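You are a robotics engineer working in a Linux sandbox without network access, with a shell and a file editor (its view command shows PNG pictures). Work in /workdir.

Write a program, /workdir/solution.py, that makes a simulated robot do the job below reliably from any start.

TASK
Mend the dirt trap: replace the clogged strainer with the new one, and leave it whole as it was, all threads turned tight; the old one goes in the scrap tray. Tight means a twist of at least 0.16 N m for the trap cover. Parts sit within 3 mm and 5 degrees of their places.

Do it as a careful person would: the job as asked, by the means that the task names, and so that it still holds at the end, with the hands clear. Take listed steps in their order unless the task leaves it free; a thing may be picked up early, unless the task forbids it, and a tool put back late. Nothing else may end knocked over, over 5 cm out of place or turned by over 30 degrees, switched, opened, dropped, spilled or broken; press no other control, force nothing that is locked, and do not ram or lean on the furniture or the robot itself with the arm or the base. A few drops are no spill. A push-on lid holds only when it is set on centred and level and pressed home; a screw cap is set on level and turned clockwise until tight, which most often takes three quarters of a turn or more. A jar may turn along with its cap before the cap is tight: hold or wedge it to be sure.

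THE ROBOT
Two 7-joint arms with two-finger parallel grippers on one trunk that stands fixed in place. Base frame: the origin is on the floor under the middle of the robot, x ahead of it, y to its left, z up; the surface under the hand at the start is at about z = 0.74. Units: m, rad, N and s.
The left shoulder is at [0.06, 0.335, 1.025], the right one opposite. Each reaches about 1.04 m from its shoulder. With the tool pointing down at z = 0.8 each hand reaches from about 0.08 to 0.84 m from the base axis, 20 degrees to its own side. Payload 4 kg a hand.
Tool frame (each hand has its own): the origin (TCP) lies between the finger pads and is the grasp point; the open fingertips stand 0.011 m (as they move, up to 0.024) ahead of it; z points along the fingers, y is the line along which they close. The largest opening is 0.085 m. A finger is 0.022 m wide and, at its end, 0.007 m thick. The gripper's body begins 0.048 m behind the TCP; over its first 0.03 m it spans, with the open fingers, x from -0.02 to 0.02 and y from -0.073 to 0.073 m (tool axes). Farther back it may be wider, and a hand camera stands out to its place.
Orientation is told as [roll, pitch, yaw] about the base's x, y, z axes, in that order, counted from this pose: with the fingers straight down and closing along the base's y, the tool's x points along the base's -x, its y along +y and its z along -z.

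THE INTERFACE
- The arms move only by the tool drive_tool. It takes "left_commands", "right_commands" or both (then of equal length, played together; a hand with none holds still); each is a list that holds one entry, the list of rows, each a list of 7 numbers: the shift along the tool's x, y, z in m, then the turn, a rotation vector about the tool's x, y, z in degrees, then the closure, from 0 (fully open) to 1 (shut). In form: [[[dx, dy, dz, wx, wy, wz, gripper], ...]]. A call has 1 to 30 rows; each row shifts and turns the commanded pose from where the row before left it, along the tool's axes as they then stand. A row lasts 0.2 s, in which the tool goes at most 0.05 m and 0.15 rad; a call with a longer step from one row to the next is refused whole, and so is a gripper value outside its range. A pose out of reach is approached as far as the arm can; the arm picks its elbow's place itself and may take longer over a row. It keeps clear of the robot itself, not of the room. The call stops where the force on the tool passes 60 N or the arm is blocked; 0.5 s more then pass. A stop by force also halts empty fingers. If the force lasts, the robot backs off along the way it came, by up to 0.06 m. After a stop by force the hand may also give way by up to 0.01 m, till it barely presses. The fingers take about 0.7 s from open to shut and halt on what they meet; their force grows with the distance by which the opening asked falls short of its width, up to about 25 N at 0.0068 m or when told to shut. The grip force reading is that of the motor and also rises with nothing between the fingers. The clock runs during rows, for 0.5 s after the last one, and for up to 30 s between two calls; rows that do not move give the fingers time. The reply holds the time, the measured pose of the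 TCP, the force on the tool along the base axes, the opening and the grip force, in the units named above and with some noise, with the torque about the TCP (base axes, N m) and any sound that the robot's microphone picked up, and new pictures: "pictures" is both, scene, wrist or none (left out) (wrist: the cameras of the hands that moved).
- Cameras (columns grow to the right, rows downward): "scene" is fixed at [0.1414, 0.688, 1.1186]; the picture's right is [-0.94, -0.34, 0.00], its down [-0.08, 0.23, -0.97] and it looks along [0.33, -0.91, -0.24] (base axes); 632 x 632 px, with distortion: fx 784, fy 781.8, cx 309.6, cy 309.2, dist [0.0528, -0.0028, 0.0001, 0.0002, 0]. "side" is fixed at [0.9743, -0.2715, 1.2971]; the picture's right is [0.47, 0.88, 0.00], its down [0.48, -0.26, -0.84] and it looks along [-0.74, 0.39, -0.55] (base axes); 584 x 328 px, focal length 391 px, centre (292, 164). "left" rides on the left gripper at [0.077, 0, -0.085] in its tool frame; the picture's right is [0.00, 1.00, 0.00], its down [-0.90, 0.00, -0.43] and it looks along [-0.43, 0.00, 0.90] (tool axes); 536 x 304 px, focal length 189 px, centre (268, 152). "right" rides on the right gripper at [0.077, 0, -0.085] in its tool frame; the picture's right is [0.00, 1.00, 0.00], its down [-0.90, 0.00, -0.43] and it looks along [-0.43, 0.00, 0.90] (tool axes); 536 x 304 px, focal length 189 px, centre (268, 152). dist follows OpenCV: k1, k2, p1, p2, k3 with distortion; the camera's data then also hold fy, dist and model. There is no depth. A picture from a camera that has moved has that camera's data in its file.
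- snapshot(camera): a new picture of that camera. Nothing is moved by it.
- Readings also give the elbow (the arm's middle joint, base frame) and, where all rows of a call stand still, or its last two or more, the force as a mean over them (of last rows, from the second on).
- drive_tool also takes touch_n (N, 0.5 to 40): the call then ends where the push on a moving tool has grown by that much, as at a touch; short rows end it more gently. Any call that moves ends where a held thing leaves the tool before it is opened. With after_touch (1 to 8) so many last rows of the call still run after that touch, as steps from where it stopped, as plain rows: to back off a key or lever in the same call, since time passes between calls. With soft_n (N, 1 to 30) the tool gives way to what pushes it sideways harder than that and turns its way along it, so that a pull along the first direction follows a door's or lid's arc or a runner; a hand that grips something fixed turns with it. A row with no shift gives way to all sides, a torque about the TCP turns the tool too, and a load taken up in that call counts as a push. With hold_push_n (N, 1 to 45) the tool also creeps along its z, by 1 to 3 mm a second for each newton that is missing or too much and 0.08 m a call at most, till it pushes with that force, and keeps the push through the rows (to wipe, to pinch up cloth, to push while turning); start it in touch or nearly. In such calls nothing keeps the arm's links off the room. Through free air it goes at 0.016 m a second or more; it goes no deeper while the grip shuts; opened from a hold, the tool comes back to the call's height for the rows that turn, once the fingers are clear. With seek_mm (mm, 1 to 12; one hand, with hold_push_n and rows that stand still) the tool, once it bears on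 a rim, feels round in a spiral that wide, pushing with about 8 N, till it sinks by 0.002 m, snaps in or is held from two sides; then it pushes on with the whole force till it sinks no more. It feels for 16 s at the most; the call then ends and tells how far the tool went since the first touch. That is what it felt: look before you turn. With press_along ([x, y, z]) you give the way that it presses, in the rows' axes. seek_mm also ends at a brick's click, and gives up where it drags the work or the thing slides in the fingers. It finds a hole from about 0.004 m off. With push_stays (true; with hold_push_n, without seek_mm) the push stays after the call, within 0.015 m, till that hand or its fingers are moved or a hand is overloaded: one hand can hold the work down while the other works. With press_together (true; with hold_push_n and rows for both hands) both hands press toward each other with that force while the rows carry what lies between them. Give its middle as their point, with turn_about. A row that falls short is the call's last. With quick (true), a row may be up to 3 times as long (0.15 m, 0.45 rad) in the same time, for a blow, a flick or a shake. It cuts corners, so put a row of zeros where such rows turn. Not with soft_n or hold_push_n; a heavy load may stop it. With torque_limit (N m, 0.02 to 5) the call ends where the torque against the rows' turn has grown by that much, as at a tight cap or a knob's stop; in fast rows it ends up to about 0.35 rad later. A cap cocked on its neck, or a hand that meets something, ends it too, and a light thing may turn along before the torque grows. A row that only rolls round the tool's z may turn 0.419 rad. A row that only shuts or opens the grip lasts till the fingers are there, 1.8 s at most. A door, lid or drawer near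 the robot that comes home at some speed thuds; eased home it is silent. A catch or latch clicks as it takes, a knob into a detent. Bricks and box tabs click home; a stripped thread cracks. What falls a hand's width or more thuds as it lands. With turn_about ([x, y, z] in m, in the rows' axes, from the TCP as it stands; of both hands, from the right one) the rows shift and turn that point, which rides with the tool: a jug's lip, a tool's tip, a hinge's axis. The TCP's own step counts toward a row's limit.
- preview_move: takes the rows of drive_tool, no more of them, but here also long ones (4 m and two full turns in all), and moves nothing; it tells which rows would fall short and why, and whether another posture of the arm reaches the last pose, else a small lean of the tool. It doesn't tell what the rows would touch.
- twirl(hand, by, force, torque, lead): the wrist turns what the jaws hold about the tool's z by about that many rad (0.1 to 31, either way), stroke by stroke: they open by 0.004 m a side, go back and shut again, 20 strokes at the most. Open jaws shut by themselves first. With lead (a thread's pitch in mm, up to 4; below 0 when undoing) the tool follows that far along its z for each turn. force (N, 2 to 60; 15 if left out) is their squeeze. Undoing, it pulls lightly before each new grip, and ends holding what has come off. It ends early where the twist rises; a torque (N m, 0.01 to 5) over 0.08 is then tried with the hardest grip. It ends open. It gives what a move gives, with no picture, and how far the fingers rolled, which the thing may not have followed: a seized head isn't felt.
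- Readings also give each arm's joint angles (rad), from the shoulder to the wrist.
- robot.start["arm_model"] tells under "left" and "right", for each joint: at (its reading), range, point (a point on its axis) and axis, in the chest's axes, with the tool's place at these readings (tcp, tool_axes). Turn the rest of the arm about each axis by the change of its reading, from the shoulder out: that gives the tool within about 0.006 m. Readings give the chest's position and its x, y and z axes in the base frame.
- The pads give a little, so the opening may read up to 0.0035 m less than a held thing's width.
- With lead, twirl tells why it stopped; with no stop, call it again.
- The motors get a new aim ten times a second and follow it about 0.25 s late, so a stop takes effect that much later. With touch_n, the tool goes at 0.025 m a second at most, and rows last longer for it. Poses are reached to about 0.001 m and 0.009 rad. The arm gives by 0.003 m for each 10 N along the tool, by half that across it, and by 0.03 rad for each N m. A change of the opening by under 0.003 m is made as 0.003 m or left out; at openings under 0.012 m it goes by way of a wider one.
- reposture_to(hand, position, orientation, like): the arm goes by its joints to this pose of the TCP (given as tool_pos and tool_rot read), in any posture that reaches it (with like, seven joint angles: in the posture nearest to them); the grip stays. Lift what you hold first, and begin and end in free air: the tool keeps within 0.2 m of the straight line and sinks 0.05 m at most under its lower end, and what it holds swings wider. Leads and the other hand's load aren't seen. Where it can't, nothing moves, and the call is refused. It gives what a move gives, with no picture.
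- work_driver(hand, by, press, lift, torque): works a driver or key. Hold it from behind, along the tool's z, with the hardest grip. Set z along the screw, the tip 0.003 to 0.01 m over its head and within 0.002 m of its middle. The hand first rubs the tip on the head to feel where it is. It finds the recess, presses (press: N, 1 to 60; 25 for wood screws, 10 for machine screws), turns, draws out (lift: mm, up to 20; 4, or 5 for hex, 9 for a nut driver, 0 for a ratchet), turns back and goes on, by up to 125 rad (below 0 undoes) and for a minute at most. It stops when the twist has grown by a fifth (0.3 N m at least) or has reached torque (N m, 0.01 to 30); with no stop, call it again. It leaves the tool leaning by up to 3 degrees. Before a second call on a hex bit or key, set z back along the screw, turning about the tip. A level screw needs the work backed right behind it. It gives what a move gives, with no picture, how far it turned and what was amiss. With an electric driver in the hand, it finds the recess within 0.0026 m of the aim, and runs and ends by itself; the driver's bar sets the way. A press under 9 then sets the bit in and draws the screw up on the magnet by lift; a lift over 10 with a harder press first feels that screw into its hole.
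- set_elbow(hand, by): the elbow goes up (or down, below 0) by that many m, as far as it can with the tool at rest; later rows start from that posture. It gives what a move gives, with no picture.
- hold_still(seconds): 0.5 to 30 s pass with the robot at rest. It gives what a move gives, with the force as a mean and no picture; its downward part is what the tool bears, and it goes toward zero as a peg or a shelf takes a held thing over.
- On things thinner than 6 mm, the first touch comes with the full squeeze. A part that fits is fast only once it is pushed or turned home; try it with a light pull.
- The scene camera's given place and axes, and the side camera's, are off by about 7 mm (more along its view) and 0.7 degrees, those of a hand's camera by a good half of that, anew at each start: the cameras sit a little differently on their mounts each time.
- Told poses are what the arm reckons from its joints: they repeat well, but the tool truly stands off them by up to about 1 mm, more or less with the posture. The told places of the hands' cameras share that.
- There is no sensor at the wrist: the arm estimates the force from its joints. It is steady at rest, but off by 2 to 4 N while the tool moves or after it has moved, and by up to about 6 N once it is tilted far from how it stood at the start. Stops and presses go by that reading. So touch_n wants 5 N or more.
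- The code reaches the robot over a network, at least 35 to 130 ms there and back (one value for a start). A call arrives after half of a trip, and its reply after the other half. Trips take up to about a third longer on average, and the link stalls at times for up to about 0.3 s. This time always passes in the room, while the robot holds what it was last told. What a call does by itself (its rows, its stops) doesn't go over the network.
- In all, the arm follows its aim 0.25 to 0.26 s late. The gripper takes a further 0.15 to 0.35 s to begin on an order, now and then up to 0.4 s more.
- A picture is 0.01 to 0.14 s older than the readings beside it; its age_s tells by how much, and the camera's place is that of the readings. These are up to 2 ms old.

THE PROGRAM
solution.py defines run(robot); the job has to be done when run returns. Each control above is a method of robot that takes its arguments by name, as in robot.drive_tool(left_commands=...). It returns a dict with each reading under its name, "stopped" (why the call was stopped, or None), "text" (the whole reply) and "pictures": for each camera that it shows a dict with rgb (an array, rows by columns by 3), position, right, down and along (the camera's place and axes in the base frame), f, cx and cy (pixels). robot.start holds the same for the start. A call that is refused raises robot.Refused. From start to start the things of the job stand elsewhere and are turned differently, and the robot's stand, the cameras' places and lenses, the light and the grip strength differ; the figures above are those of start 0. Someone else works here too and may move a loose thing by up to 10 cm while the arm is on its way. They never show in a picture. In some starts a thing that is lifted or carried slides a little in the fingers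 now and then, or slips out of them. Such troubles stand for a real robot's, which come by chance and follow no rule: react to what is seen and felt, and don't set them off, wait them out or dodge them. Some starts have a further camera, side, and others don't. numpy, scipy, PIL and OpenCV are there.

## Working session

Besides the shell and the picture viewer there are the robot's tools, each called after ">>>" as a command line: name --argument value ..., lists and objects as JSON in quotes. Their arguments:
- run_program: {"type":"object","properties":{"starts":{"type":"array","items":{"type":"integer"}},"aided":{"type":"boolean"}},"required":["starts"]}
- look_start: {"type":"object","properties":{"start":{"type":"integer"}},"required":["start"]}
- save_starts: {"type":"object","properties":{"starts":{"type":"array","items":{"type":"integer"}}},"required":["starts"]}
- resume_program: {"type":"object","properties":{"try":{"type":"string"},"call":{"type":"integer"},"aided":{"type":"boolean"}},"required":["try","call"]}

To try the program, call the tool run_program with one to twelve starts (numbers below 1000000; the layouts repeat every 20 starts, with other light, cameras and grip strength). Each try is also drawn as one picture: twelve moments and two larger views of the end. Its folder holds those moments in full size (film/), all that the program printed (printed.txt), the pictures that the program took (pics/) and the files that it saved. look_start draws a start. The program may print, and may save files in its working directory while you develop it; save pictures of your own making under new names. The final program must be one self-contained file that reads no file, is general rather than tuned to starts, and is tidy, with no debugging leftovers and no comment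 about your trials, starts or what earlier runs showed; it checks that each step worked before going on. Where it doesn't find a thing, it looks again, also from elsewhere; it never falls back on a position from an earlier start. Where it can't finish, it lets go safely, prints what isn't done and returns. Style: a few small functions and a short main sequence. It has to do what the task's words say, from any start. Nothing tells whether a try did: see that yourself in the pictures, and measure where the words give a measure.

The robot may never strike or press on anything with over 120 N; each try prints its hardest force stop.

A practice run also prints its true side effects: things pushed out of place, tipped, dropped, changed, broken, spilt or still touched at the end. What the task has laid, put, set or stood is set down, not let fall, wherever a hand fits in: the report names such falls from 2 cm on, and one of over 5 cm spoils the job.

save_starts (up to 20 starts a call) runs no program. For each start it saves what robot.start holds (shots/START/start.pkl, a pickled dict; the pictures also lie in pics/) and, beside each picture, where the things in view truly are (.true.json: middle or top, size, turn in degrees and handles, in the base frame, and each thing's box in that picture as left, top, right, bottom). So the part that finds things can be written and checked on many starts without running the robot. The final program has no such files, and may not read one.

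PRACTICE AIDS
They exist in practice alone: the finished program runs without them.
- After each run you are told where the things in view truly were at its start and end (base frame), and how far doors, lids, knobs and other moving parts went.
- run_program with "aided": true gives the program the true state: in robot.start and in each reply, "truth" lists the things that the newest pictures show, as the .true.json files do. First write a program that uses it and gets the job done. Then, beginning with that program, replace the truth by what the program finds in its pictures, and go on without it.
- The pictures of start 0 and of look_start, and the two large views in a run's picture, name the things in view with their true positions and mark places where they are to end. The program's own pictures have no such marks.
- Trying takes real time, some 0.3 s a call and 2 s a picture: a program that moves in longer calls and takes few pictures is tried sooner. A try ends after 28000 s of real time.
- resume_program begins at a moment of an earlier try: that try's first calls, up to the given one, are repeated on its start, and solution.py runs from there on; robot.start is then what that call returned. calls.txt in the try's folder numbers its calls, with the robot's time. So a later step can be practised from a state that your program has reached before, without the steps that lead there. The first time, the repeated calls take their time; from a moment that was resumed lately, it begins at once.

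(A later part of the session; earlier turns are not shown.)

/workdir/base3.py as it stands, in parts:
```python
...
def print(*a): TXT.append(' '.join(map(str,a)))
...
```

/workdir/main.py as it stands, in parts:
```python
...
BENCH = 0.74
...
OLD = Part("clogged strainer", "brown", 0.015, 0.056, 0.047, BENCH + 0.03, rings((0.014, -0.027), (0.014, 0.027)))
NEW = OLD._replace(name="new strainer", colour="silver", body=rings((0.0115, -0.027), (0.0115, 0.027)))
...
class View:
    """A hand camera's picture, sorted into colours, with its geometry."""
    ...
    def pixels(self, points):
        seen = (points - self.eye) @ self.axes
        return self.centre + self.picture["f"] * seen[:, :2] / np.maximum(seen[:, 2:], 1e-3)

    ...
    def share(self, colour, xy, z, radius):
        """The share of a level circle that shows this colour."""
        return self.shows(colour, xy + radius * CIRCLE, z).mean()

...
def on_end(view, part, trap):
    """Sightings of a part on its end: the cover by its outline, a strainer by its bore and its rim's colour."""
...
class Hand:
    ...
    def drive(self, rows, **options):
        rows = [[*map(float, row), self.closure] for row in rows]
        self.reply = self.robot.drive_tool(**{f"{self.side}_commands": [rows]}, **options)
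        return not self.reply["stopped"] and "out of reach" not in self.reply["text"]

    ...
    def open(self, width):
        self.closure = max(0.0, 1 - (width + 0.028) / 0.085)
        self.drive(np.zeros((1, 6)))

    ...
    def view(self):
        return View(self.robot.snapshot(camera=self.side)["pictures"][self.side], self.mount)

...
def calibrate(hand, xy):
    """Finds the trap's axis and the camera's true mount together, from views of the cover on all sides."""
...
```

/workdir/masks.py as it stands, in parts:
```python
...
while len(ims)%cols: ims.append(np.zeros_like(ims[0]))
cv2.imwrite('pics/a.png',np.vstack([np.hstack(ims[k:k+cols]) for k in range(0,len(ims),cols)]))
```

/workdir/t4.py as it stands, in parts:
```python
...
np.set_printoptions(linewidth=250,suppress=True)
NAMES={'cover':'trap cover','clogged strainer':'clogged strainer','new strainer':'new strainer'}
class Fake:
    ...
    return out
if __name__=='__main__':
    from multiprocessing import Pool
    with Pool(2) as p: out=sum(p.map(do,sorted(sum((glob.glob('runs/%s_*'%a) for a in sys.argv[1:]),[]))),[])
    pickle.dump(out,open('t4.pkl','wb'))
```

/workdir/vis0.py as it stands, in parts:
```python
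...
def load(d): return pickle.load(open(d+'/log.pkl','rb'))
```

View /workdir/runs/016_start3/film.png

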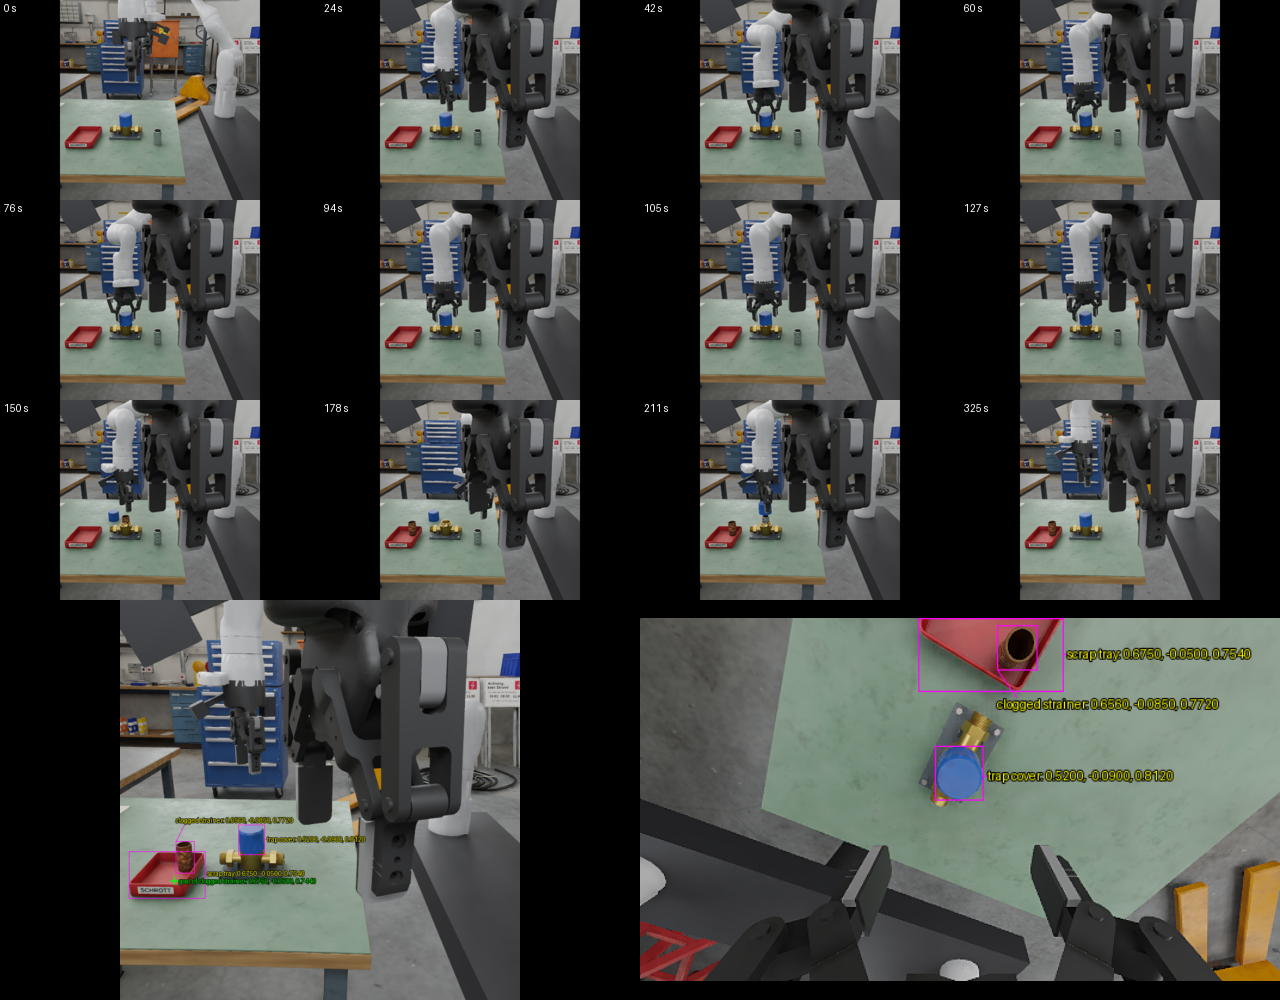

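```bash
cd /workdir && cut -c1-260 runs/016_start3/log.txt | sed 's/drive_tool/D/; s/snapshot/S/' | awk '{print}' | sed -E 's/ q\[[^]]*\]//' 
```

```text
0  start {}
1  reposture_to {} t7.8 l [0.3598, 0.4497, 1.0609] [0.003, 0.002, -2.775] F[2.4, -1.4, -1.3] Tz0.07 w0.0852/0.0
2  reposture_to {} t15.5 r [0.5099, -0.0896, 0.9713] [-0.002, -0.002, -2.641] F[1.2, 0.2, -2.0] Tz-0.03 w0.0852/0.0
3  D {} t16.3 r [0.5099, -0.0897, 0.9711] [-0.002, -0.002, -2.641] F[1.1, 0.1, -2.0] Tz-0.02 w0.0852/0.1
4  S {'camera': 'right'}
5  D {} t17.1 r [0.5155, -0.0937, 0.9713] [0.002, 0.007, -2.658] F[-1.2, 1.0, -1.5] Tz-0.02 w0.0852/0.1
6  S {'camera': 'right'}
7  D {} t20.4 r [0.5161, -0.094, 0.8733] [0.0, -0.003, -0.855] F[-1.3, -0.7, -0.5] Tz0.03 w0.0852/0.0
8  S {'camera': 'right'}
9  D {} t23.6 r [0.5157, -0.0936, 0.8735] [-0.002, 0.0, -2.655] F[-0.7, -0.5, -1.5] Tz-0.06 w0.0852/0.1
10  S {'camera': 'right'}
11  D {} t26.9 r [0.5156, -0.0937, 0.873] [0.0, 0.0, 1.829] F[-1.6, -0.1, -0.9] Tz-0.02 w0.0852/0.0
12  S {'camera': 'right'}
13  D {} t30.2 r [0.5205, -0.0917, 0.873] [0.002, -0.003, -2.649] F[0.8, 1.1, -1.2] Tz0.06 w0.0852/0.0
14  S {'camera': 'right'}
15  D {} t31.6 r [0.5201, -0.0917, 0.9712] [0.002, 0.002, -2.653] F[-0.9, 1.4, -0.9] Tz0.01 w0.0852/0.0
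16  S {'camera': 'right'}
17  D {} t33.0 r [0.5202, -0.0916, 0.971] [0.002, 0.002, -2.653] F[-1.0, 1.4, -0.6] Tz0.02 w0.0785/0.1
18  D {} t35.8 r [0.5199, -0.0899, 0.8726] [-0.003, 0.0, 2.229] F[-0.8, 1.3, -0.7] Tz0.0 w0.0785/0.1
19  S {'camera': 'right'}
20  D {} t37.6 r [0.5203, -0.0916, 0.8224] [-0.002, -0.002, 2.229] F[-1.0, 1.4, -0.5] Tz0.07 w0.0785/0.0
21  D {} t39.7 r [0.5207, -0.0913, 0.8228] [-0.003, -0.002, 2.229] F[-1.3, 1.1, -0.1] Tz0.03 w0.0496/23.3
22  D {} t42.5 r [0.5193, -0.0884, 0.8237] [-0.003, 0.004, -1.244] F[-2.8, 3.8, -2.5] Tz-0.12 w0.0496/22.2
23  D {} t43.2 r [0.5193, -0.0884, 0.8237] [-0.003, 0.004, -1.243] F[-1.2, 5.7, -9.8] Tz-0.11 w0.0496/22.4
24  D {} t44.0 r [0.5193, -0.0884, 0.8237] [-0.003, 0.004, -1.243] F[-2.7, 4.3, -2.4] Tz-0.1 w0.0496/22.4
25  D {} t45.8 r [0.5193, -0.0883, 0.8237] [-0.003, 0.004, -1.239] F[-1.5, 0.5, -1.5] Tz-0.06 w0.0788/0.0
26  D {} t48.6 r [0.5211, -0.0904, 0.8243] [-0.005, -0.002, 2.225] F[0.4, 0.1, -1.4] Tz0.1 w0.0788/0.0
27  D {} t49.6 r [0.5201, -0.0914, 0.8233] [0.0, 0.005, 2.227] F[0.3, 0.9, -1.7] Tz0.0 w0.0788/0.1
28  D {} t51.5 r [0.5202, -0.0903, 0.8237] [0.005, 0.0, 2.228] F[1.4, 2.6, -1.5] Tz0.0 w0.0499/22.6
29  D {} t54.2 r [0.5198, -0.0897, 0.8241] [0.002, 0.002, -1.25] F[-3.5, 3.5, -0.6] Tz-0.08 w0.0499/22.6
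30  D {} t55.0 r [0.5198, -0.0897, 0.8242] [0.002, 0.005, -1.248] F[-1.6, 4.8, -7.8] Tz-0.07 w0.0499/22.5
31  D {} t55.7 r [0.5198, -0.0897, 0.8242] [0.002, 0.005, -1.248] F[-3.4, 3.2, 0.0] Tz-0.03 w0.0499/22.6
32  D {} t57.1 r [0.5206, -0.0916, 0.8245] [0.002, 0.005, -1.257] F[-1.2, 0.6, 0.0] Tz-0.01 w0.078/0.1
33  D {} t59.9 r [0.521, -0.0912, 0.8248] [0.0, 0.0, 2.222] F[-0.8, 0.6, -1.3] Tz-0.02 w0.078/0.1
34  D {} t60.6 r [0.5206, -0.0908, 0.8243] [0.0, 0.0, 2.229] F[-1.2, 0.6, -1.1] Tz-0.04 w0.078/0.0
35  D {} t62.5 r [0.5207, -0.0908, 0.8245] [0.0, 0.0, 2.229] F[-1.3, 0.4, -0.9] Tz-0.06 w0.0488/22.7
36  D {} t65.3 r [0.5197, -0.0892, 0.8254] [0.0, 0.0, -1.244] F[-1.1, 1.7, -1.5] Tz-0.03 w0.0488/22.4
37  D {} t66.1 r [0.5197, -0.0892, 0.8255] [-0.001, 0.0, -1.244] F[-0.6, 2.8, -8.4] Tz-0.02 w0.0488/22.1
38  D {} t66.8 r [0.5197, -0.0892, 0.8254] [0.0, 0.0, -1.244] F[-2.5, 1.4, -1.2] Tz-0.03 w0.0488/22.3
39  D {} t68.2 r [0.5206, -0.091, 0.8256] [0.0, 0.0, -1.253] F[-0.5, -0.7, -1.0] Tz0.04 w0.078/0.2
40  D {} t71.0 r [0.5199, -0.0907, 0.8253] [0.004, 0.0, 2.231] F[-1.0, 2.0, -1.7] Tz0.04 w0.078/0.0
41  D {} t71.8 r [0.52, -0.0919, 0.825] [0.002, -0.002, 2.229] F[-0.6, 2.1, -1.3] Tz-0.04 w0.078/0.1
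42  D {} t73.6 r [0.5206, -0.0913, 0.8255] [-0.002, 0.0, 2.23] F[-0.5, 1.6, -0.7] Tz0.03 w0.0496/22.9
43  D {} t76.4 r [0.5196, -0.0889, 0.8264] [-0.002, 0.003, -1.25] F[-1.2, 4.3, -2.6] Tz0.0 w0.0496/22.3
44  D {} t77.1 r [0.5197, -0.0889, 0.8264] [-0.002, 0.003, -1.25] F[-0.8, 5.5, -9.2] Tz-0.03 w0.0496/22.6
45  D {} t77.9 r [0.5197, -0.0889, 0.8264] [-0.002, 0.003, -1.25] F[-2.6, 4.1, -2.0] Tz-0.01 w0.0496/23.7
46  D {} t79.7 r [0.5197, -0.0889, 0.8264] [-0.002, 0.003, -1.25] F[-1.9, 0.2, -0.9] Tz0.01 w0.078/0.1
47  D {} t82.5 r [0.5202, -0.0914, 0.8258] [0.0, -0.002, 2.229] F[0.1, 0.3, 0.0] Tz-0.05 w0.078/0.0
48  D {} t83.2 r [0.5203, -0.0913, 0.8259] [0.002, -0.002, 2.233] F[0.0, 0.3, -0.2] Tz-0.01 w0.078/0.1
49  D {} t85.1 r [0.5206, -0.091, 0.8261] [0.0, -0.002, 2.234] F[0.0, 0.5, -0.2] Tz-0.06 w0.0496/22.4
50  D {} t87.9 r [0.5197, -0.089, 0.827] [-0.002, 0.0, -1.245] F[-0.7, 3.6, -1.4] Tz0.03 w0.0496/22.3
51  D {} t88.6 r [0.5197, -0.089, 0.827] [-0.002, 0.0, -1.245] F[1.1, 4.6, -8.2] Tz0.05 w0.0496/22.5
52  D {} t89.4 r [0.5198, -0.089, 0.827] [-0.002, 0.0, -1.245] F[-0.7, 3.2, -1.2] Tz0.03 w0.0496/22.6
53  D {} t90.8 r [0.5208, -0.0908, 0.827] [-0.002, 0.0, -1.251] F[-0.4, 0.5, 0.2] Tz0.05 w0.078/0.1
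54  D {} t93.5 r [0.5201, -0.0905, 0.8274] [0.0, 0.0, 2.225] F[-1.0, 2.3, -0.4] Tz-0.07 w0.078/0.1
55  D {} t94.3 r [0.5203, -0.0909, 0.8268] [0.0, 0.0, 2.229] F[-0.8, 2.0, -0.3] Tz-0.01 w0.078/0.0
56  D {} t96.2 r [0.5205, -0.0907, 0.8271] [-0.002, 0.0, 2.229] F[-0.5, 4.6, -0.5] Tz-0.05 w0.0492/22.5
57  D {} t99.1 r [0.5197, -0.0893, 0.8279] [-0.002, 0.002, -1.25] F[-1.1, 4.8, -0.6] Tz-0.06 w0.0492/23.0
58  D {} t99.9 r [0.5197, -0.0893, 0.8279] [-0.002, 0.002, -1.248] F[1.1, 6.2, -7.7] Tz-0.07 w0.0492/22.9
59  D {} t100.7 r [0.5197, -0.0893, 0.8279] [-0.002, 0.002, -1.248] F[-0.9, 4.9, -0.7] Tz-0.06 w0.0492/22.6
60  D {} t101.8 r [0.5209, -0.0912, 0.828] [-0.002, 0.002, -1.248] F[-0.2, 0.7, -0.5] Tz-0.04 w0.0785/0.1
61  D {} t104.6 r [0.5204, -0.0906, 0.8284] [-0.004, -0.002, 2.229] F[-0.7, 0.6, -1.5] Tz0.01 w0.0785/0.0
62  D {} t105.3 r [0.5206, -0.092, 0.8282] [-0.002, -0.002, 2.234] F[-0.6, 0.9, -1.3] Tz-0.1 w0.0785/0.1
63  D {} t107.2 r [0.5209, -0.0911, 0.8274] [0.002, 0.003, 2.232] F[-0.5, 0.8, -0.9] Tz-0.04 w0.0499/22.6
64  D {} t110.0 r [0.5197, -0.0893, 0.8283] [-0.005, 0.005, -1.252] F[-2.4, 3.7, -0.4] Tz0.0 w0.0499/22.5
65  D {} t110.7 r [0.5194, -0.0893, 0.8311] [0.002, 0.0, -1.248] F[-2.4, 3.1, -1.6] Tz0.04 w0.0499/23.0
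66  D {} t111.5 r [0.5198, -0.0892, 0.8282] [0.002, -0.002, -1.248] F[-2.2, 3.5, 0.8] Tz0.05 w0.0499/22.6
67  D {} t112.9 r [0.5206, -0.0917, 0.8278] [0.002, -0.002, -1.257] F[-1.1, 1.0, -0.1] Tz-0.05 w0.078/0.0
68  D {} t115.6 r [0.5203, -0.0915, 0.8279] [0.0, 0.0, 2.225] F[-1.5, 0.0, 0.3] Tz-0.09 w0.078/0.0
69  D {} t116.4 r [0.5201, -0.0916, 0.8275] [0.002, 0.0, 2.231] F[-1.5, -0.1, 0.6] Tz-0.06 w0.078/0.0
70  D {} t118.2 r [0.5204, -0.0911, 0.8277] [0.0, 0.0, 2.231] F[-2.3, 0.1, 0.2] Tz-0.09 w0.0496/22.4
71  D {} t121.1 r [0.5197, -0.0896, 0.8278] [0.003, 0.003, -1.246] F[-2.3, 4.5, -1.5] Tz0.06 w0.0496/22.6
72  D {} t121.9 r [0.52, -0.0901, 0.8307] [0.002, 0.0, -1.244] F[-1.9, 4.0, -3.4] Tz0.01 w0.0496/23.2
73  D {} t122.6 r [0.5196, -0.0896, 0.828] [0.003, -0.002, -1.246] F[-2.2, 4.4, -1.3] Tz-0.01 w0.0492/21.7
74  D {} t123.8 r [0.5203, -0.0912, 0.828] [0.004, -0.002, -1.255] F[-1.6, 1.0, -1.3] Tz-0.04 w0.0788/0.1
75  D {} t126.5 r [0.5202, -0.0914, 0.8281] [0.0, -0.002, 2.224] F[-1.5, 1.3, -1.3] Tz-0.01 w0.0788/0.1
76  D {} t127.3 r [0.52, -0.0902, 0.8278] [0.002, -0.002, 2.23] F[-1.3, 1.4, -1.1] Tz-0.14 w0.0788/0.1
77  D {} t129.2 r [0.52, -0.0903, 0.8277] [0.002, -0.002, 2.23] F[-1.4, 1.5, -1.1] Tz-0.14 w0.0496/22.6
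78  D {} t131.9 r [0.5198, -0.0897, 0.8278] [0.005, -0.001, -1.243] F[-2.3, 3.5, -0.6] Tz0.03 w0.0496/22.3
79  D {} t132.7 r [0.5196, -0.0903, 0.8312] [0.005, -0.002, -1.248] F[-0.7, 2.8, -2.1] Tz-0.06 w0.0496/22.5
80  D {} t133.9 r [0.5204, -0.0908, 0.8735] [0.005, -0.003, -1.253] F[0.6, -0.3, -2.2] Tz-0.15 w0.0496/22.9
81  D {} t137.4 r [0.6088, -0.2415, 0.8734] [0.01, 0.004, -2.97] F[-1.2, 2.8, -2.2] Tz-0.05 w0.0496/22.9
82  S {'camera': 'right'}
83  D {'touch_n': 8} t141.6 r [0.6083, -0.2417, 0.7848] [0.008, 0.002, -2.969] F[0.7, 0.8, -2.9] Tz0.11 w0.0496/22.5
84  D {'touch_n': 6} t144.3 r [0.6087, -0.2414, 0.7717] [0.005, 0.0, -2.969] F[-1.0, 0.7, -1.0] Tz-0.01 w0.0496/22.7
      stopped in row 10 (right hand): the force on the tool changed by as much as was asked; the commanded pose now lies on the row's line, as far along as the tool got
85  D {} t145.5 r [0.6087, -0.2414, 0.7716] [0.005, 0.0, -2.969] F[-0.9, 0.7, -1.1] Tz-0.01 w0.0788/0.1
86  D {} t147.4 r [0.6086, -0.2414, 0.8729] [0.005, 0.0, -2.969] F[-1.1, 2.2, -1.9] Tz-0.09 w0.0788/0.1
87  D {} t148.2 r [0.6081, -0.2424, 0.8735] [-0.002, 0.0, -2.976] F[-0.8, 2.3, -1.3] Tz-0.01 w0.0788/0.1
88  S {'camera': 'right'}
89  D {} t150.1 r [0.5201, -0.0913, 0.8733] [0.003, 0.002, -2.657] F[0.1, -0.6, -1.6] Tz-0.12 w0.0788/0.1
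90  S {'camera': 'right'}
91  D {} t151.6 r [0.5198, -0.091, 0.9711] [0.0, 0.003, -2.658] F[-0.2, 1.3, -1.8] Tz0.0 w0.0788/0.2
92  S {'camera': 'right'}
93  D {} t153.0 r [0.5198, -0.0909, 0.9708] [0.0, 0.002, -2.657] F[-0.2, 1.2, -1.7] Tz0.01 w0.0576/0.0
94  D {} t154.4 r [0.52, -0.091, 0.8729] [0.0, -0.002, -2.649] F[-1.4, 0.3, -0.9] Tz0.04 w0.0576/0.0
95  S {'camera': 'right'}
96  D {} t155.3 r [0.5201, -0.0911, 0.8736] [0.0, 0.0, -2.649] F[-1.4, 0.1, -1.1] Tz0.03 w0.0576/0.0
97  D {} t156.0 r [0.5202, -0.0914, 0.8636] [0.0, -0.002, -2.649] F[-1.2, 0.3, -1.0] Tz0.09 w0.0576/0.1
98  S {'camera': 'right'}
99  D {} t156.9 r [0.5202, -0.0914, 0.8637] [0.0, 0.0, -2.649] F[-1.0, 0.5, -0.9] Tz0.09 w0.0576/0.2
100  D {'touch_n': 10} t158.9 r [0.5201, -0.0906, 0.8293] [0.0, -0.002, -2.649] F[-0.9, 1.2, -0.3] Tz0.1 w0.0576/0.0
101  D {} t160.6 r [0.5204, -0.0906, 0.8293] [0.0, 0.0, -2.654] F[-1.2, 1.1, -0.3] Tz0.1 w0.03/22.7
102  D {} t161.8 r [0.5207, -0.0912, 0.8727] [0.0, 0.0, -2.654] F[0.2, 0.8, -2.5] Tz-0.12 w0.03/23.0
103  D {} t163.3 r [0.6566, -0.0859, 0.8723] [-0.002, -0.002, -2.751] F[-0.7, -0.4, -0.8] Tz0.01 w0.03/22.9
104  S {'camera': 'right'}
105  D {'touch_n': 8} t166.4 r [0.656, -0.0859, 0.8129] [0.0, -0.002, -2.751] F[-0.7, -0.4, -1.4] Tz0.05 w0.03/22.8
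106  D {'touch_n': 6} t168.8 r [0.6563, -0.0857, 0.8031] [0.0, 0.0, -2.751] F[-1.9, -1.4, 0.4] Tz0.01 w0.03/22.9
      stopped in row 9 (right hand): the force on the tool changed by as much as was asked; the commanded pose now lies on the row's line, as far along as the tool got
107  D {} t170.2 r [0.6563, -0.0857, 0.8031] [0.0, -0.002, -2.751] F[-1.8, -1.4, -0.1] Tz0.02 w0.058/0.1
108  D {} t171.7 r [0.6563, -0.0859, 0.8734] [-0.002, 0.0, -2.751] F[-1.2, -0.5, -0.7] Tz-0.08 w0.058/0.0
109  D {} t172.5 r [0.6564, -0.086, 0.873] [0.0, 0.0, -2.74] F[-0.9, -0.7, -0.9] Tz-0.04 w0.058/0.1
110  S {'camera': 'right'}
111  D {} t174.4 r [0.5198, -0.0911, 0.8731] [0.0, -0.002, -2.656] F[0.5, 1.2, -1.5] Tz0.07 w0.058/0.0
112  S {'camera': 'right'}
113  D {} t176.1 r [0.3881, -0.0312, 0.8738] [0.002, -0.004, -2.391] F[-0.2, 1.5, -1.5] Tz-0.06 w0.058/0.0
114  S {'camera': 'right'}
115  D {} t177.1 r [0.3884, -0.0312, 0.8736] [0.0, -0.005, -2.393] F[-0.1, 1.0, -1.7] Tz-0.13 w0.058/0.0
116  D {} t177.8 r [0.3897, -0.031, 0.8728] [0.0, -0.005, -2.401] F[-0.6, 1.7, -1.7] Tz0.01 w0.058/0.1
117  S {'camera': 'right'}
118  D {} t178.7 r [0.3898, -0.031, 0.8728] [0.0, -0.005, -2.401] F[-0.4, 1.8, -1.8] Tz0.02 w0.058/0.0
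119  D {} t179.9 r [0.3894, -0.0318, 0.8321] [-0.002, 0.003, -2.4] F[-0.7, -0.4, -1.5] Tz-0.04 w0.058/0.0
120  S {'camera': 'right'}
121  D {} t180.8 r [0.389, -0.0323, 0.8327] [-0.002, 0.003, -2.402] F[-1.2, 0.4, -2.2] Tz0.04 w0.058/0.2
122  D {'touch_n': 10} t182.7 r [0.3883, -0.0321, 0.7975] [-0.002, 0.002, -2.4] F[-0.8, 1.3, 0.6] Tz0.07 w0.058/0.0
123  D {} t184.1 r [0.3882, -0.0323, 0.798] [-0.002, 0.002, -2.4] F[-0.4, 1.1, 0.5] Tz-0.04 w0.0293/22.4
124  D {} t185.9 r [0.3888, -0.0322, 0.8734] [-0.002, 0.002, -2.4] F[-1.4, 1.5, -0.2] Tz-0.06 w0.0293/22.8
125  D {} t187.4 r [0.521, -0.0912, 0.8723] [-0.002, 0.004, -2.649] F[0.4, 0.0, -1.0] Tz-0.03 w0.0293/22.5
126  D {'touch_n': 8} t189.4 r [0.5192, -0.0909, 0.8401] [-0.001, 0.0, -2.648] F[-3.5, 0.1, -0.5] Tz-0.03 w0.0293/23.0
127  D {'touch_n': 6} t191.7 r [0.519, -0.0908, 0.8279] [-0.001, 0.0, -2.648] F[-4.7, -0.8, 1.2] Tz0.06 w0.0293/22.1
      stopped in row 9 (right hand): the force on the tool changed by as much as was asked; the commanded pose now lies on the row's line, as far along as the tool got
128  D {} t192.9 r [0.5212, -0.0906, 0.8281] [-0.001, 0.0, -2.648] F[-1.9, 0.5, -0.4] Tz-0.04 w0.0583/0.2
129  D {} t194.3 r [0.5205, -0.0911, 0.8736] [-0.002, 0.002, -2.649] F[-0.8, 0.7, -2.3] Tz0.01 w0.0583/0.0
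130  D {} t195.1 r [0.5217, -0.0905, 0.8725] [-0.002, 0.002, -2.658] F[-1.4, 1.2, -2.4] Tz-0.15 w0.0583/0.0
131  S {'camera': 'right'}
132  D {} t197.0 r [0.6097, -0.244, 0.8726] [-0.003, 0.0, -2.98] F[0.0, -1.4, -0.3] Tz-0.03 w0.0583/0.1
133  S {'camera': 'right'}
134  D {} t198.5 r [0.6089, -0.2437, 0.8729] [-0.002, 0.0, -2.98] F[0.4, -1.3, -0.4] Tz-0.02 w0.0785/0.1
135  D {} t199.2 r [0.6089, -0.2425, 0.873] [-0.002, 0.0, -2.98] F[0.3, -1.3, -0.2] Tz-0.08 w0.0785/0.1
136  S {'camera': 'right'}
137  D {} t200.1 r [0.609, -0.2427, 0.873] [-0.002, 0.0, -2.97] F[0.5, -1.2, 0.1] Tz-0.04 w0.0785/0.1
138  D {} t201.4 r [0.6087, -0.2433, 0.8203] [-0.002, 0.0, -2.97] F[-0.2, -0.4, -1.3] Tz0.09 w0.0785/0.1
139  S {'camera': 'right'}
140  D {} t202.3 r [0.6088, -0.2432, 0.8206] [-0.002, 0.0, -2.97] F[-0.1, -0.2, -1.3] Tz0.09 w0.0785/0.0
141  D {'touch_n': 10} t204.9 r [0.6085, -0.2429, 0.7721] [-0.002, 0.0, -2.969] F[-2.0, 0.0, -1.2] Tz-0.04 w0.0785/0.0
142  D {} t206.8 r [0.6083, -0.2433, 0.7722] [0.002, -0.002, -2.971] F[-1.6, -0.1, -1.0] Tz0.01 w0.0496/22.6
143  D {} t208.7 r [0.608, -0.2429, 0.8734] [0.002, -0.002, -2.971] F[0.9, -0.6, -1.5] Tz-0.08 w0.0496/23.1
144  D {} t210.5 r [0.5206, -0.091, 0.8723] [0.004, -0.005, -2.656] F[-1.0, 0.2, -3.8] Tz0.07 w0.0496/22.3
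145  D {'touch_n': 8} t212.5 r [0.5206, -0.0918, 0.8394] [0.0, -0.002, -2.656] F[-1.3, 1.6, -3.0] Tz-0.04 w0.0496/22.6
146  D {'touch_n': 6} t214.9 r [0.5199, -0.0901, 0.8286] [0.0, -0.002, -2.656] F[-2.8, 3.1, -1.2] Tz0.01 w0.0492/22.5
      stopped in row 9 (right hand): the force on the tool changed by as much as was asked; the commanded pose now lies on the row's line, as far along as the tool got
147  D {} t216.1 r [0.5209, -0.091, 0.8286] [0.0, -0.002, -2.656] F[-1.2, 0.9, -1.2] Tz0.0 w0.0788/0.1
148  D {} t217.2 r [0.5204, -0.0913, 0.8732] [0.0, -0.002, -2.656] F[-0.1, -0.4, -1.5] Tz-0.01 w0.0788/0.0
149  D {} t218.0 r [0.5206, -0.0912, 0.873] [0.0, -0.002, -2.656] F[0.0, -0.6, -1.5] Tz-0.01 w0.0788/0.1
150  S {'camera': 'right'}
151  D {} t218.8 r [0.5205, -0.0912, 0.8729] [0.0, -0.002, -2.656] F[-0.1, -0.4, -1.3] Tz-0.02 w0.0788/0.1
152  S {'camera': 'right'}
153  D {} t220.5 r [0.521, -0.0912, 0.8283] [0.0, -0.002, -2.656] F[-0.9, 0.1, -1.1] Tz0.0 w0.0788/0.0
154  D {} t221.3 r [0.5211, -0.0912, 0.8287] [0.0, -0.002, -2.656] F[-1.0, 0.0, -1.1] Tz0.0 w0.0788/0.1
155  twirl {'by': 25, 'force': 30, 'lead': 2.0, 'torque': 0.25} t288.9 r [0.5199, -0.09, 0.8241] [0.0, 0.01, 0.138] F[0.4, 0.9, -0.7] Tz0.05 w0.0736/0.1
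      fingers rolled: 16.057 | strokes: 6
156  D {} t289.9 r [0.52, -0.09, 0.8241] [0.0, 0.01, 0.138] F[0.5, 1.1, -0.6] Tz0.05 w0.0785/0.0
157  D {} t290.9 r [0.5195, -0.0899, 0.8734] [0.002, 0.008, 0.138] F[0.5, 0.7, -1.5] Tz-0.02 w0.0785/0.2
158  D {} t296.6 r [0.5197, -0.0897, 0.8733] [0.001, -0.005, -2.65] F[0.9, 0.7, -0.7] Tz-0.03 w0.0785/0.0
159  S {'camera': 'right'}
160  D {} t298.3 r [0.5206, -0.091, 0.8229] [0.002, -0.005, -2.653] F[0.7, -0.1, 1.0] Tz0.02 w0.0785/0.0
161  D {} t299.1 r [0.5201, -0.0912, 0.8227] [-0.002, 0.005, -2.653] F[0.1, 0.2, 1.0] Tz0.08 w0.0785/0.0
162  twirl {'by': 25, 'force': 30, 'lead': 2.0, 'torque': 0.25} t316.9 r [0.5202, -0.0906, 0.8228] [-0.005, 0.003, 1.977] F[-0.7, 0.9, -2.5] Tz-0.05 w0.0744/0.0
      fingers rolled: 2.461 | strokes: 3 | stopped: the twist at the wrist rose to the torque asked for
163  D {} t318.0 r [0.5202, -0.0907, 0.8228] [-0.005, 0.003, 1.977] F[-0.9, 1.0, -2.5] Tz-0.06 w0.0785/0.0
164  D {} t319.0 r [0.5201, -0.0899, 0.8737] [-0.007, 0.005, 1.979] F[0.0, 0.6, -1.2] Tz-0.06 w0.0785/0.0
165  D {} t322.0 r [0.5198, -0.0916, 0.8733] [0.002, -0.003, -2.655] F[-1.1, 0.2, -0.6] Tz-0.04 w0.0785/0.0
166  S {'camera': 'right'}
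>>> The dirt trap is mended.
167  D {} t322.8 r [0.5198, -0.0914, 0.8734] [0.002, -0.002, -2.656] F[-1.1, 0.1, -0.7] Tz-0.05 w0.0785/0.1
168  D {} t323.6 r [0.5198, -0.0914, 0.8734] [0.002, -0.002, -2.656] F[-1.0, 0.1, -0.7] Tz-0.04 w0.0785/0.1
169  D {} t325.0 r [0.52, -0.092, 0.971] [0.002, -0.002, -2.656] F[-0.1, 1.1, -2.0] Tz-0.04 w0.0785/0.1
```

```bash
cd /workdir && cat > t6.py <<'EOF'
# colour statistics on the rim / body of the strainers, from truth
import sys,glob,pickle
from main import *
import vis0
from t4 import Fake
np.set_printoptions(linewidth=250,suppress=True,precision=2)
def do(d):
    out=[]; L=vis0.load(d); E=[e for e in L if e['tag']=='calib']
    tc=np.array(L[3]['truth']['trap cover']['centre'][:2])
    if len(E)>4: E=[E[i] for i in (0,1,5,6)]
    if not E: E=[e for e in L if e['cam'] in('left','right') and e['n']>0][1:5]
    h=Fake(e['pic'] for e in E); trap=calibrate(h,tc)
    if trap is None: print('nocal',d); return []
    for k,e in enumerate(L):
        if e['cam'] not in('left','right') or e['tag']=='start' or e.get('n')==0: continue
        v=View(e['pic'],h.mount)
        S=[s for p in (OLD,NEW) for s in on_end(v,p,trap) if s.misfit<1]
        for s in S:
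            kind='none'
            for n in ('clogged strainer','new strainer'):
                t=e['truth'].get(n)
                if t and norm(np.array(t['centre'][:2])-s.xy)<0.008: kind=n[:3]
            if kind=='none' and s.pose=='fitted' and 'clogged strainer' not in e['truth']: kind='clo'
            u=v.pixels(np.array([[*s.xy,s.foot+0.056]]))[0]
            crop=cv2.getRectSubPix(e['pic']['rgb'],(100,100),(float(u[0]),float(u[1])))
            out.append(dict(d=d,k=k,kind=kind,s=s,crop=crop,pic=e['pic'],mount=h.mount,trap=trap,brown=v.share('brown',s.xy,s.foot+0.056,0.0138),dist=norm(v.eye-[*s.xy,s.foot+.056])))
    return out
if __name__=='__main__':
    from multiprocessing import Pool
    with Pool(2) as p: out=sum(p.map(do,sorted(sum((glob.glob('runs/%s_*'%a) for a in sys.argv[1:]),[]))),[])
    pickle.dump(out,open('t6.pkl','wb'))
    for kind in('clo','new','none'):
        A=[o for o in out if o['kind']==kind]; print(kind,len(A),np.percentile([o['brown'] for o in A],[0,1,5,25,50,75,95,99,100]))
    A=sorted([o for o in out if o['kind']=='clo'],key=lambda o:o['brown'])[:48:3]+sorted([o for o in out if o['kind']=='new'],key=lambda o:-o['brown'])[:48:3]+[o for o in out if o['kind']=='none'][:32]
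    ims=[]
    for o in A:
        im=cv2.resize(o['crop'][:,:,::-1],None,fx=1.6,fy=1.6); cv2.putText(im,'%s:%d %s %.2f'%(o['d'][5:].replace('_start','s'),o['k'],o['kind'],o['brown']),(2,12),0,0.38,(0,255,255),1); ims.append(im)
    while len(ims)%8: ims.append(0*ims[0])
    cv2.imwrite('pics/a.png',np.vstack([np.hstack(ims[k:k+8]) for k in range(0,len(ims),8)]))
EOF
OMP_NUM_THREADS=1 python t6.py 011 012 015 016
```

```text
clo 308 [0.38 0.42 0.48 0.6  0.71 0.92 1.   1.   1.  ]
new 505 [0.   0.   0.   0.   0.   0.   0.   0.   0.06]
none 42 [0.   0.   0.   0.   0.12 0.51 0.97 1.   1.  ]
```

View /workdir/pics/a.png

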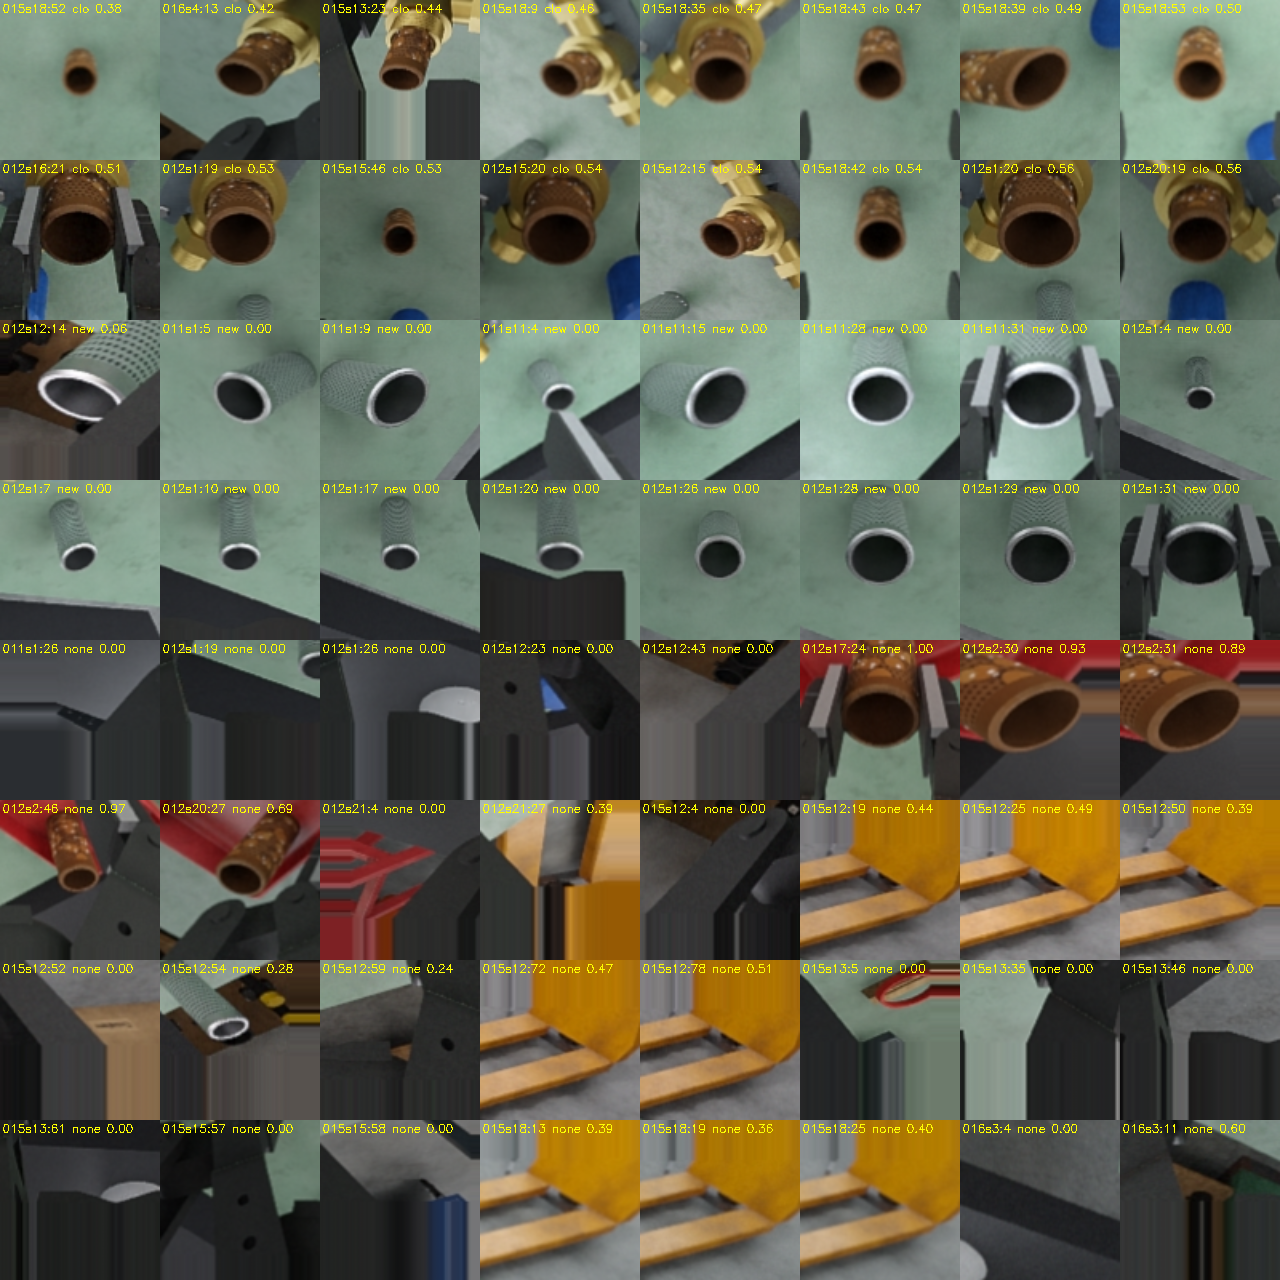

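```bash
cd /workdir && cat > t7.py <<'EOF'
import pickle
from main import *
np.set_printoptions(linewidth=250,suppress=True,precision=2)
O=pickle.load(open('t6.pkl','rb'))
F={}
for o in O:
    v=View(o['pic'],o['mount']); s=o['s']; top=s.foot+0.056
    f={'%s %.4f'%(c,r):v.share(c,s.xy,top,r) for c in('brown','bright','silver','dark') for r in(0.013,0.0138)}
    f['ground']=v.share("bench", s.xy, BENCH, 0.03) + v.share("red", s.xy, BENCH, 0.03)
    f['body brown']=np.mean([v.share('brown',s.xy,top-dz,0.013) for dz in (0,0.005,0.01)])
    o['f']=f
for k in O[0]['f']:
    print(k)
    for kind in('clo','new','none'):
        print('    ',kind,np.percentile([o['f'][k] for o in O if o['kind']==kind and o['f']['ground']>0.4],[0,1,5,25,50,75,95,99,100]))
for o in O:
    if o['kind']=='none' and o['f']['ground']>0.4: print(o['d'],o['k'],o['s'].xy,round(o['dist'],2),{k:round(float(x),2) for k,x in o['f'].items()})
EOF
python t7.py
```

```text
brown 0.0130
     clo [0.54 0.54 0.66 0.86 0.97 1.   1.   1.   1.  ]
     new [0. 0. 0. 0. 0. 0. 0. 0. 0.]
     none [0.   0.   0.   0.   0.27 0.95 1.   1.   1.  ]
brown 0.0138
     clo [0.38 0.42 0.48 0.6  0.71 0.92 1.   1.   1.  ]
     new [0.   0.   0.   0.   0.   0.   0.   0.   0.06]
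     none [0.   0.   0.   0.   0.26 0.89 1.   1.   1.  ]
bright 0.0130
     clo [0.   0.   0.03 0.18 0.33 0.57 0.81 0.88 0.9 ]
     new [0.04 0.11 0.18 0.5  0.78 0.99 1.   1.   1.  ]
     none [0.   0.   0.   0.   0.02 0.18 0.33 0.48 0.51]
bright 0.0138
     clo [0.06 0.15 0.25 0.49 0.66 0.9  1.   1.   1.  ]
     new [0.14 0.35 0.47 0.86 0.97 1.   1.   1.   1.  ]
     none [0.   0.   0.   0.   0.05 0.41 0.77 0.81 0.82]
silver 0.0130
     clo [0.   0.   0.   0.   0.   0.   0.12 0.29 0.33]
     new [0.   0.   0.11 0.43 0.78 0.99 1.   1.   1.  ]
     none [0.   0.   0.   0.   0.   0.   0.11 0.19 0.21]
silver 0.0138
     clo [0.   0.   0.   0.   0.03 0.1  0.22 0.35 0.42]
     new [0.   0.04 0.26 0.52 0.62 0.82 1.   1.   1.  ]
     none [0.   0.   0.   0.   0.   0.   0.1  0.14 0.15]
dark 0.0130
     clo [0.   0.   0.   0.   0.   0.   0.04 0.22 0.57]
     new [0.   0.   0.   0.   0.   0.   0.1  0.25 0.43]
     none [0.   0.   0.01 0.2  0.49 0.64 0.99 1.   1.  ]
dark 0.0138
     clo [0.   0.   0.   0.   0.   0.   0.   0.16 0.35]
     new [0.   0.   0.   0.   0.   0.   0.14 0.21 0.29]
     none [0.   0.   0.   0.   0.44 0.57 0.95 0.99 1.  ]
ground
     clo [0.85 1.   1.   1.   1.   1.   1.78 1.8  1.82]
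     new [0.79 1.   1.   1.   1.   1.   1.   1.   1.  ]
     none [0.69 0.7  0.73 1.   1.   1.41 1.8  1.81 1.81]
body brown
     clo [0.82 0.84 0.88 0.95 0.99 1.   1.   1.   1.  ]
     new [0.   0.   0.   0.   0.   0.   0.02 0.07 0.15]
     none [0.   0.   0.   0.   0.13 0.98 1.   1.   1.  ]
runs/012_start1 19 [ 0.28 -0.15] 0.3 {'brown 0.0130': 0.0, 'brown 0.0138': 0.0, 'bright 0.0130': 0.0, 'bright 0.0138': 0.0, 'silver 0.0130': 0.0, 'silver 0.0138': 0.0, 'dark 0.0130': 0.64, 'dark 0.0138': 0.61, 'ground': 0.93, 'body brown': 0.0}
runs/012_start17 24 [0.59 0.07] 0.13 {'brown 0.0130': 1.0, 'brown 0.0138': 1.0, 'bright 0.0130': 0.0, 'bright 0.0138': 0.0, 'silver 0.0130': 0.0, 'silver 0.0138': 0.0, 'dark 0.0130': 1.0, 'dark 0.0138': 0.96, 'ground': 1.61, 'body brown': 1.0}
runs/012_start2 30 [0.26 0.05] 0.18 {'brown 0.0130': 1.0, 'brown 0.0138': 0.93, 'bright 0.0130': 0.22, 'bright 0.0138': 0.53, 'silver 0.0130': 0.0, 'silver 0.0138': 0.0, 'dark 0.0130': 0.22, 'dark 0.0138': 0.0, 'ground': 1.07, 'body brown': 1.0}
runs/012_start2 31 [0.25 0.05] 0.18 {'brown 0.0130': 0.99, 'brown 0.0138': 0.89, 'bright 0.0130': 0.26, 'bright 0.0138': 0.46, 'silver 0.0130': 0.0, 'silver 0.0138': 0.0, 'dark 0.0130': 0.21, 'dark 0.0138': 0.0, 'ground': 1.07, 'body brown': 1.0}
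runs/012_start2 46 [0.26 0.05] 0.28 {'brown 0.0130': 1.0, 'brown 0.0138': 0.97, 'bright 0.0130': 0.01, 'bright 0.0138': 0.1, 'silver 0.0130': 0.0, 'silver 0.0138': 0.0, 'dark 0.0130': 0.0, 'dark 0.0138': 0.0, 'ground': 1.53, 'body brown': 1.0}
runs/012_start20 27 [0.55 0.07] 0.24 {'brown 0.0130': 0.74, 'brown 0.0138': 0.69, 'bright 0.0130': 0.51, 'bright 0.0138': 0.82, 'silver 0.0130': 0.21, 'silver 0.0138': 0.15, 'dark 0.0130': 0.01, 'dark 0.0138': 0.0, 'ground': 1.81, 'body brown': 0.91}
runs/012_start21 27 [ 0.34 -0.52] 0.42 {'brown 0.0130': 0.36, 'brown 0.0138': 0.39, 'bright 0.0130': 0.0, 'bright 0.0138': 0.0, 'silver 0.0130': 0.0, 'silver 0.0138': 0.0, 'dark 0.0130': 0.4, 'dark 0.0138': 0.28, 'ground': 1.0, 'body brown': 0.39}
runs/015_start12 54 [0.38 0.21] 0.46 {'brown 0.0130': 0.29, 'brown 0.0138': 0.28, 'bright 0.0130': 0.18, 'bright 0.0138': 0.18, 'silver 0.0130': 0.0, 'silver 0.0138': 0.0, 'dark 0.0130': 0.39, 'dark 0.0138': 0.36, 'ground': 1.0, 'body brown': 0.14}
runs/015_start12 59 [0.6  0.24] 0.3 {'brown 0.0130': 0.25, 'brown 0.0138': 0.24, 'bright 0.0130': 0.0, 'bright 0.0138': 0.0, 'silver 0.0130': 0.0, 'silver 0.0138': 0.0, 'dark 0.0130': 0.82, 'dark 0.0138': 0.81, 'ground': 0.69, 'body brown': 0.11}
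runs/015_start13 5 [ 0.92 -0.11] 0.52 {'brown 0.0130': 0.0, 'brown 0.0138': 0.0, 'bright 0.0130': 0.17, 'bright 0.0138': 0.26, 'silver 0.0130': 0.04, 'silver 0.0138': 0.03, 'dark 0.0130': 0.03, 'dark 0.0138': 0.01, 'ground': 1.0, 'body brown': 0.0}
runs/015_start13 35 [ 0.6  -0.47] 0.47 {'brown 0.0130': 0.0, 'brown 0.0138': 0.0, 'bright 0.0130': 0.0, 'bright 0.0138': 0.0, 'silver 0.0130': 0.0, 'silver 0.0138': 0.0, 'dark 0.0130': 0.61, 'dark 0.0138': 0.57, 'ground': 1.0, 'body brown': 0.0}
runs/015_start15 57 [ 0.36 -0.19] 0.43 {'brown 0.0130': 0.0, 'brown 0.0138': 0.0, 'bright 0.0130': 0.0, 'bright 0.0138': 0.0, 'silver 0.0130': 0.0, 'silver 0.0138': 0.0, 'dark 0.0130': 1.0, 'dark 0.0138': 1.0, 'ground': 1.0, 'body brown': 0.0}
runs/016_start3 15 [ 0.51 -0.1 ] 0.28 {'brown 0.0130': 1.0, 'brown 0.0138': 1.0, 'bright 0.0130': 0.0, 'bright 0.0138': 0.08, 'silver 0.0130': 0.0, 'silver 0.0138': 0.0, 'dark 0.0130': 0.26, 'dark 0.0138': 0.07, 'ground': 1.0, 'body brown': 1.0}
runs/016_start4 17 [ 0.42 -0.19] 0.32 {'brown 0.0130': 0.0, 'brown 0.0138': 0.0, 'bright 0.0130': 0.0, 'bright 0.0138': 0.04, 'silver 0.0130': 0.0, 'silver 0.0138': 0.0, 'dark 0.0130': 0.57, 'dark 0.0138': 0.53, 'ground': 0.72, 'body brown': 0.0}
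runs/016_start4 19 [0.41 0.02] 0.35 {'brown 0.0130': 0.0, 'brown 0.0138': 0.0, 'bright 0.0130': 0.04, 'bright 0.0138': 0.06, 'silver 0.0130': 0.0, 'silver 0.0138': 0.0, 'dark 0.0130': 0.57, 'dark 0.0138': 0.56, 'ground': 1.0, 'body brown': 0.0}
runs/016_start4 22 [0.63 0.09] 0.25 {'brown 0.0130': 0.96, 'brown 0.0138': 0.92, 'bright 0.0130': 0.32, 'bright 0.0138': 0.78, 'silver 0.0130': 0.01, 'silver 0.0138': 0.06, 'dark 0.0130': 0.03, 'dark 0.0138': 0.0, 'ground': 1.79, 'body brown': 0.99}
runs/016_start4 22 [ 0.52 -0.19] 0.35 {'brown 0.0130': 0.0, 'brown 0.0138': 0.0, 'bright 0.0130': 0.0, 'bright 0.0138': 0.0, 'silver 0.0130': 0.0, 'silver 0.0138': 0.0, 'dark 0.0130': 0.65, 'dark 0.0138': 0.56, 'ground': 1.0, 'body brown': 0.0}
runs/016_start4 22 [ 0.47 -0.07] 0.36 {'brown 0.0130': 0.0, 'brown 0.0138': 0.0, 'bright 0.0130': 0.03, 'bright 0.0138': 0.03, 'silver 0.0130': 0.0, 'silver 0.0138': 0.0, 'dark 0.0130': 0.58, 'dark 0.0138': 0.57, 'ground': 1.0, 'body brown': 0.0}
runs/016_start4 23 [0.63 0.09] 0.25 {'brown 0.0130': 0.92, 'brown 0.0138': 0.89, 'bright 0.0130': 0.33, 'bright 0.0138': 0.65, 'silver 0.0130': 0.03, 'silver 0.0138': 0.06, 'dark 0.0130': 0.03, 'dark 0.0138': 0.0, 'ground': 1.79, 'body brown': 0.97}
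runs/016_start4 23 [ 0.52 -0.19] 0.35 {'brown 0.0130': 0.0, 'brown 0.0138': 0.0, 'bright 0.0130': 0.0, 'bright 0.0138': 0.0, 'silver 0.0130': 0.0, 'silver 0.0138': 0.0, 'dark 0.0130': 0.67, 'dark 0.0138': 0.57, 'ground': 1.0, 'body brown': 0.0}
runs/016_start4 23 [ 0.47 -0.07] 0.36 {'brown 0.0130': 0.0, 'brown 0.0138': 0.0, 'bright 0.0130': 0.04, 'bright 0.0138': 0.04, 'silver 0.0130': 0.0, 'silver 0.0138': 0.0, 'dark 0.0130': 0.62, 'dark 0.0138': 0.6, 'ground': 1.0, 'body brown': 0.0}
runs/016_start4 24 [0.63 0.09] 0.23 {'brown 0.0130': 0.69, 'brown 0.0138': 0.58, 'bright 0.0130': 0.17, 'bright 0.0138': 0.68, 'silver 0.0130': 0.11, 'silver 0.0138': 0.1, 'dark 0.0130': 0.19, 'dark 0.0138': 0.0, 'ground': 1.81, 'body brown': 0.9}
```

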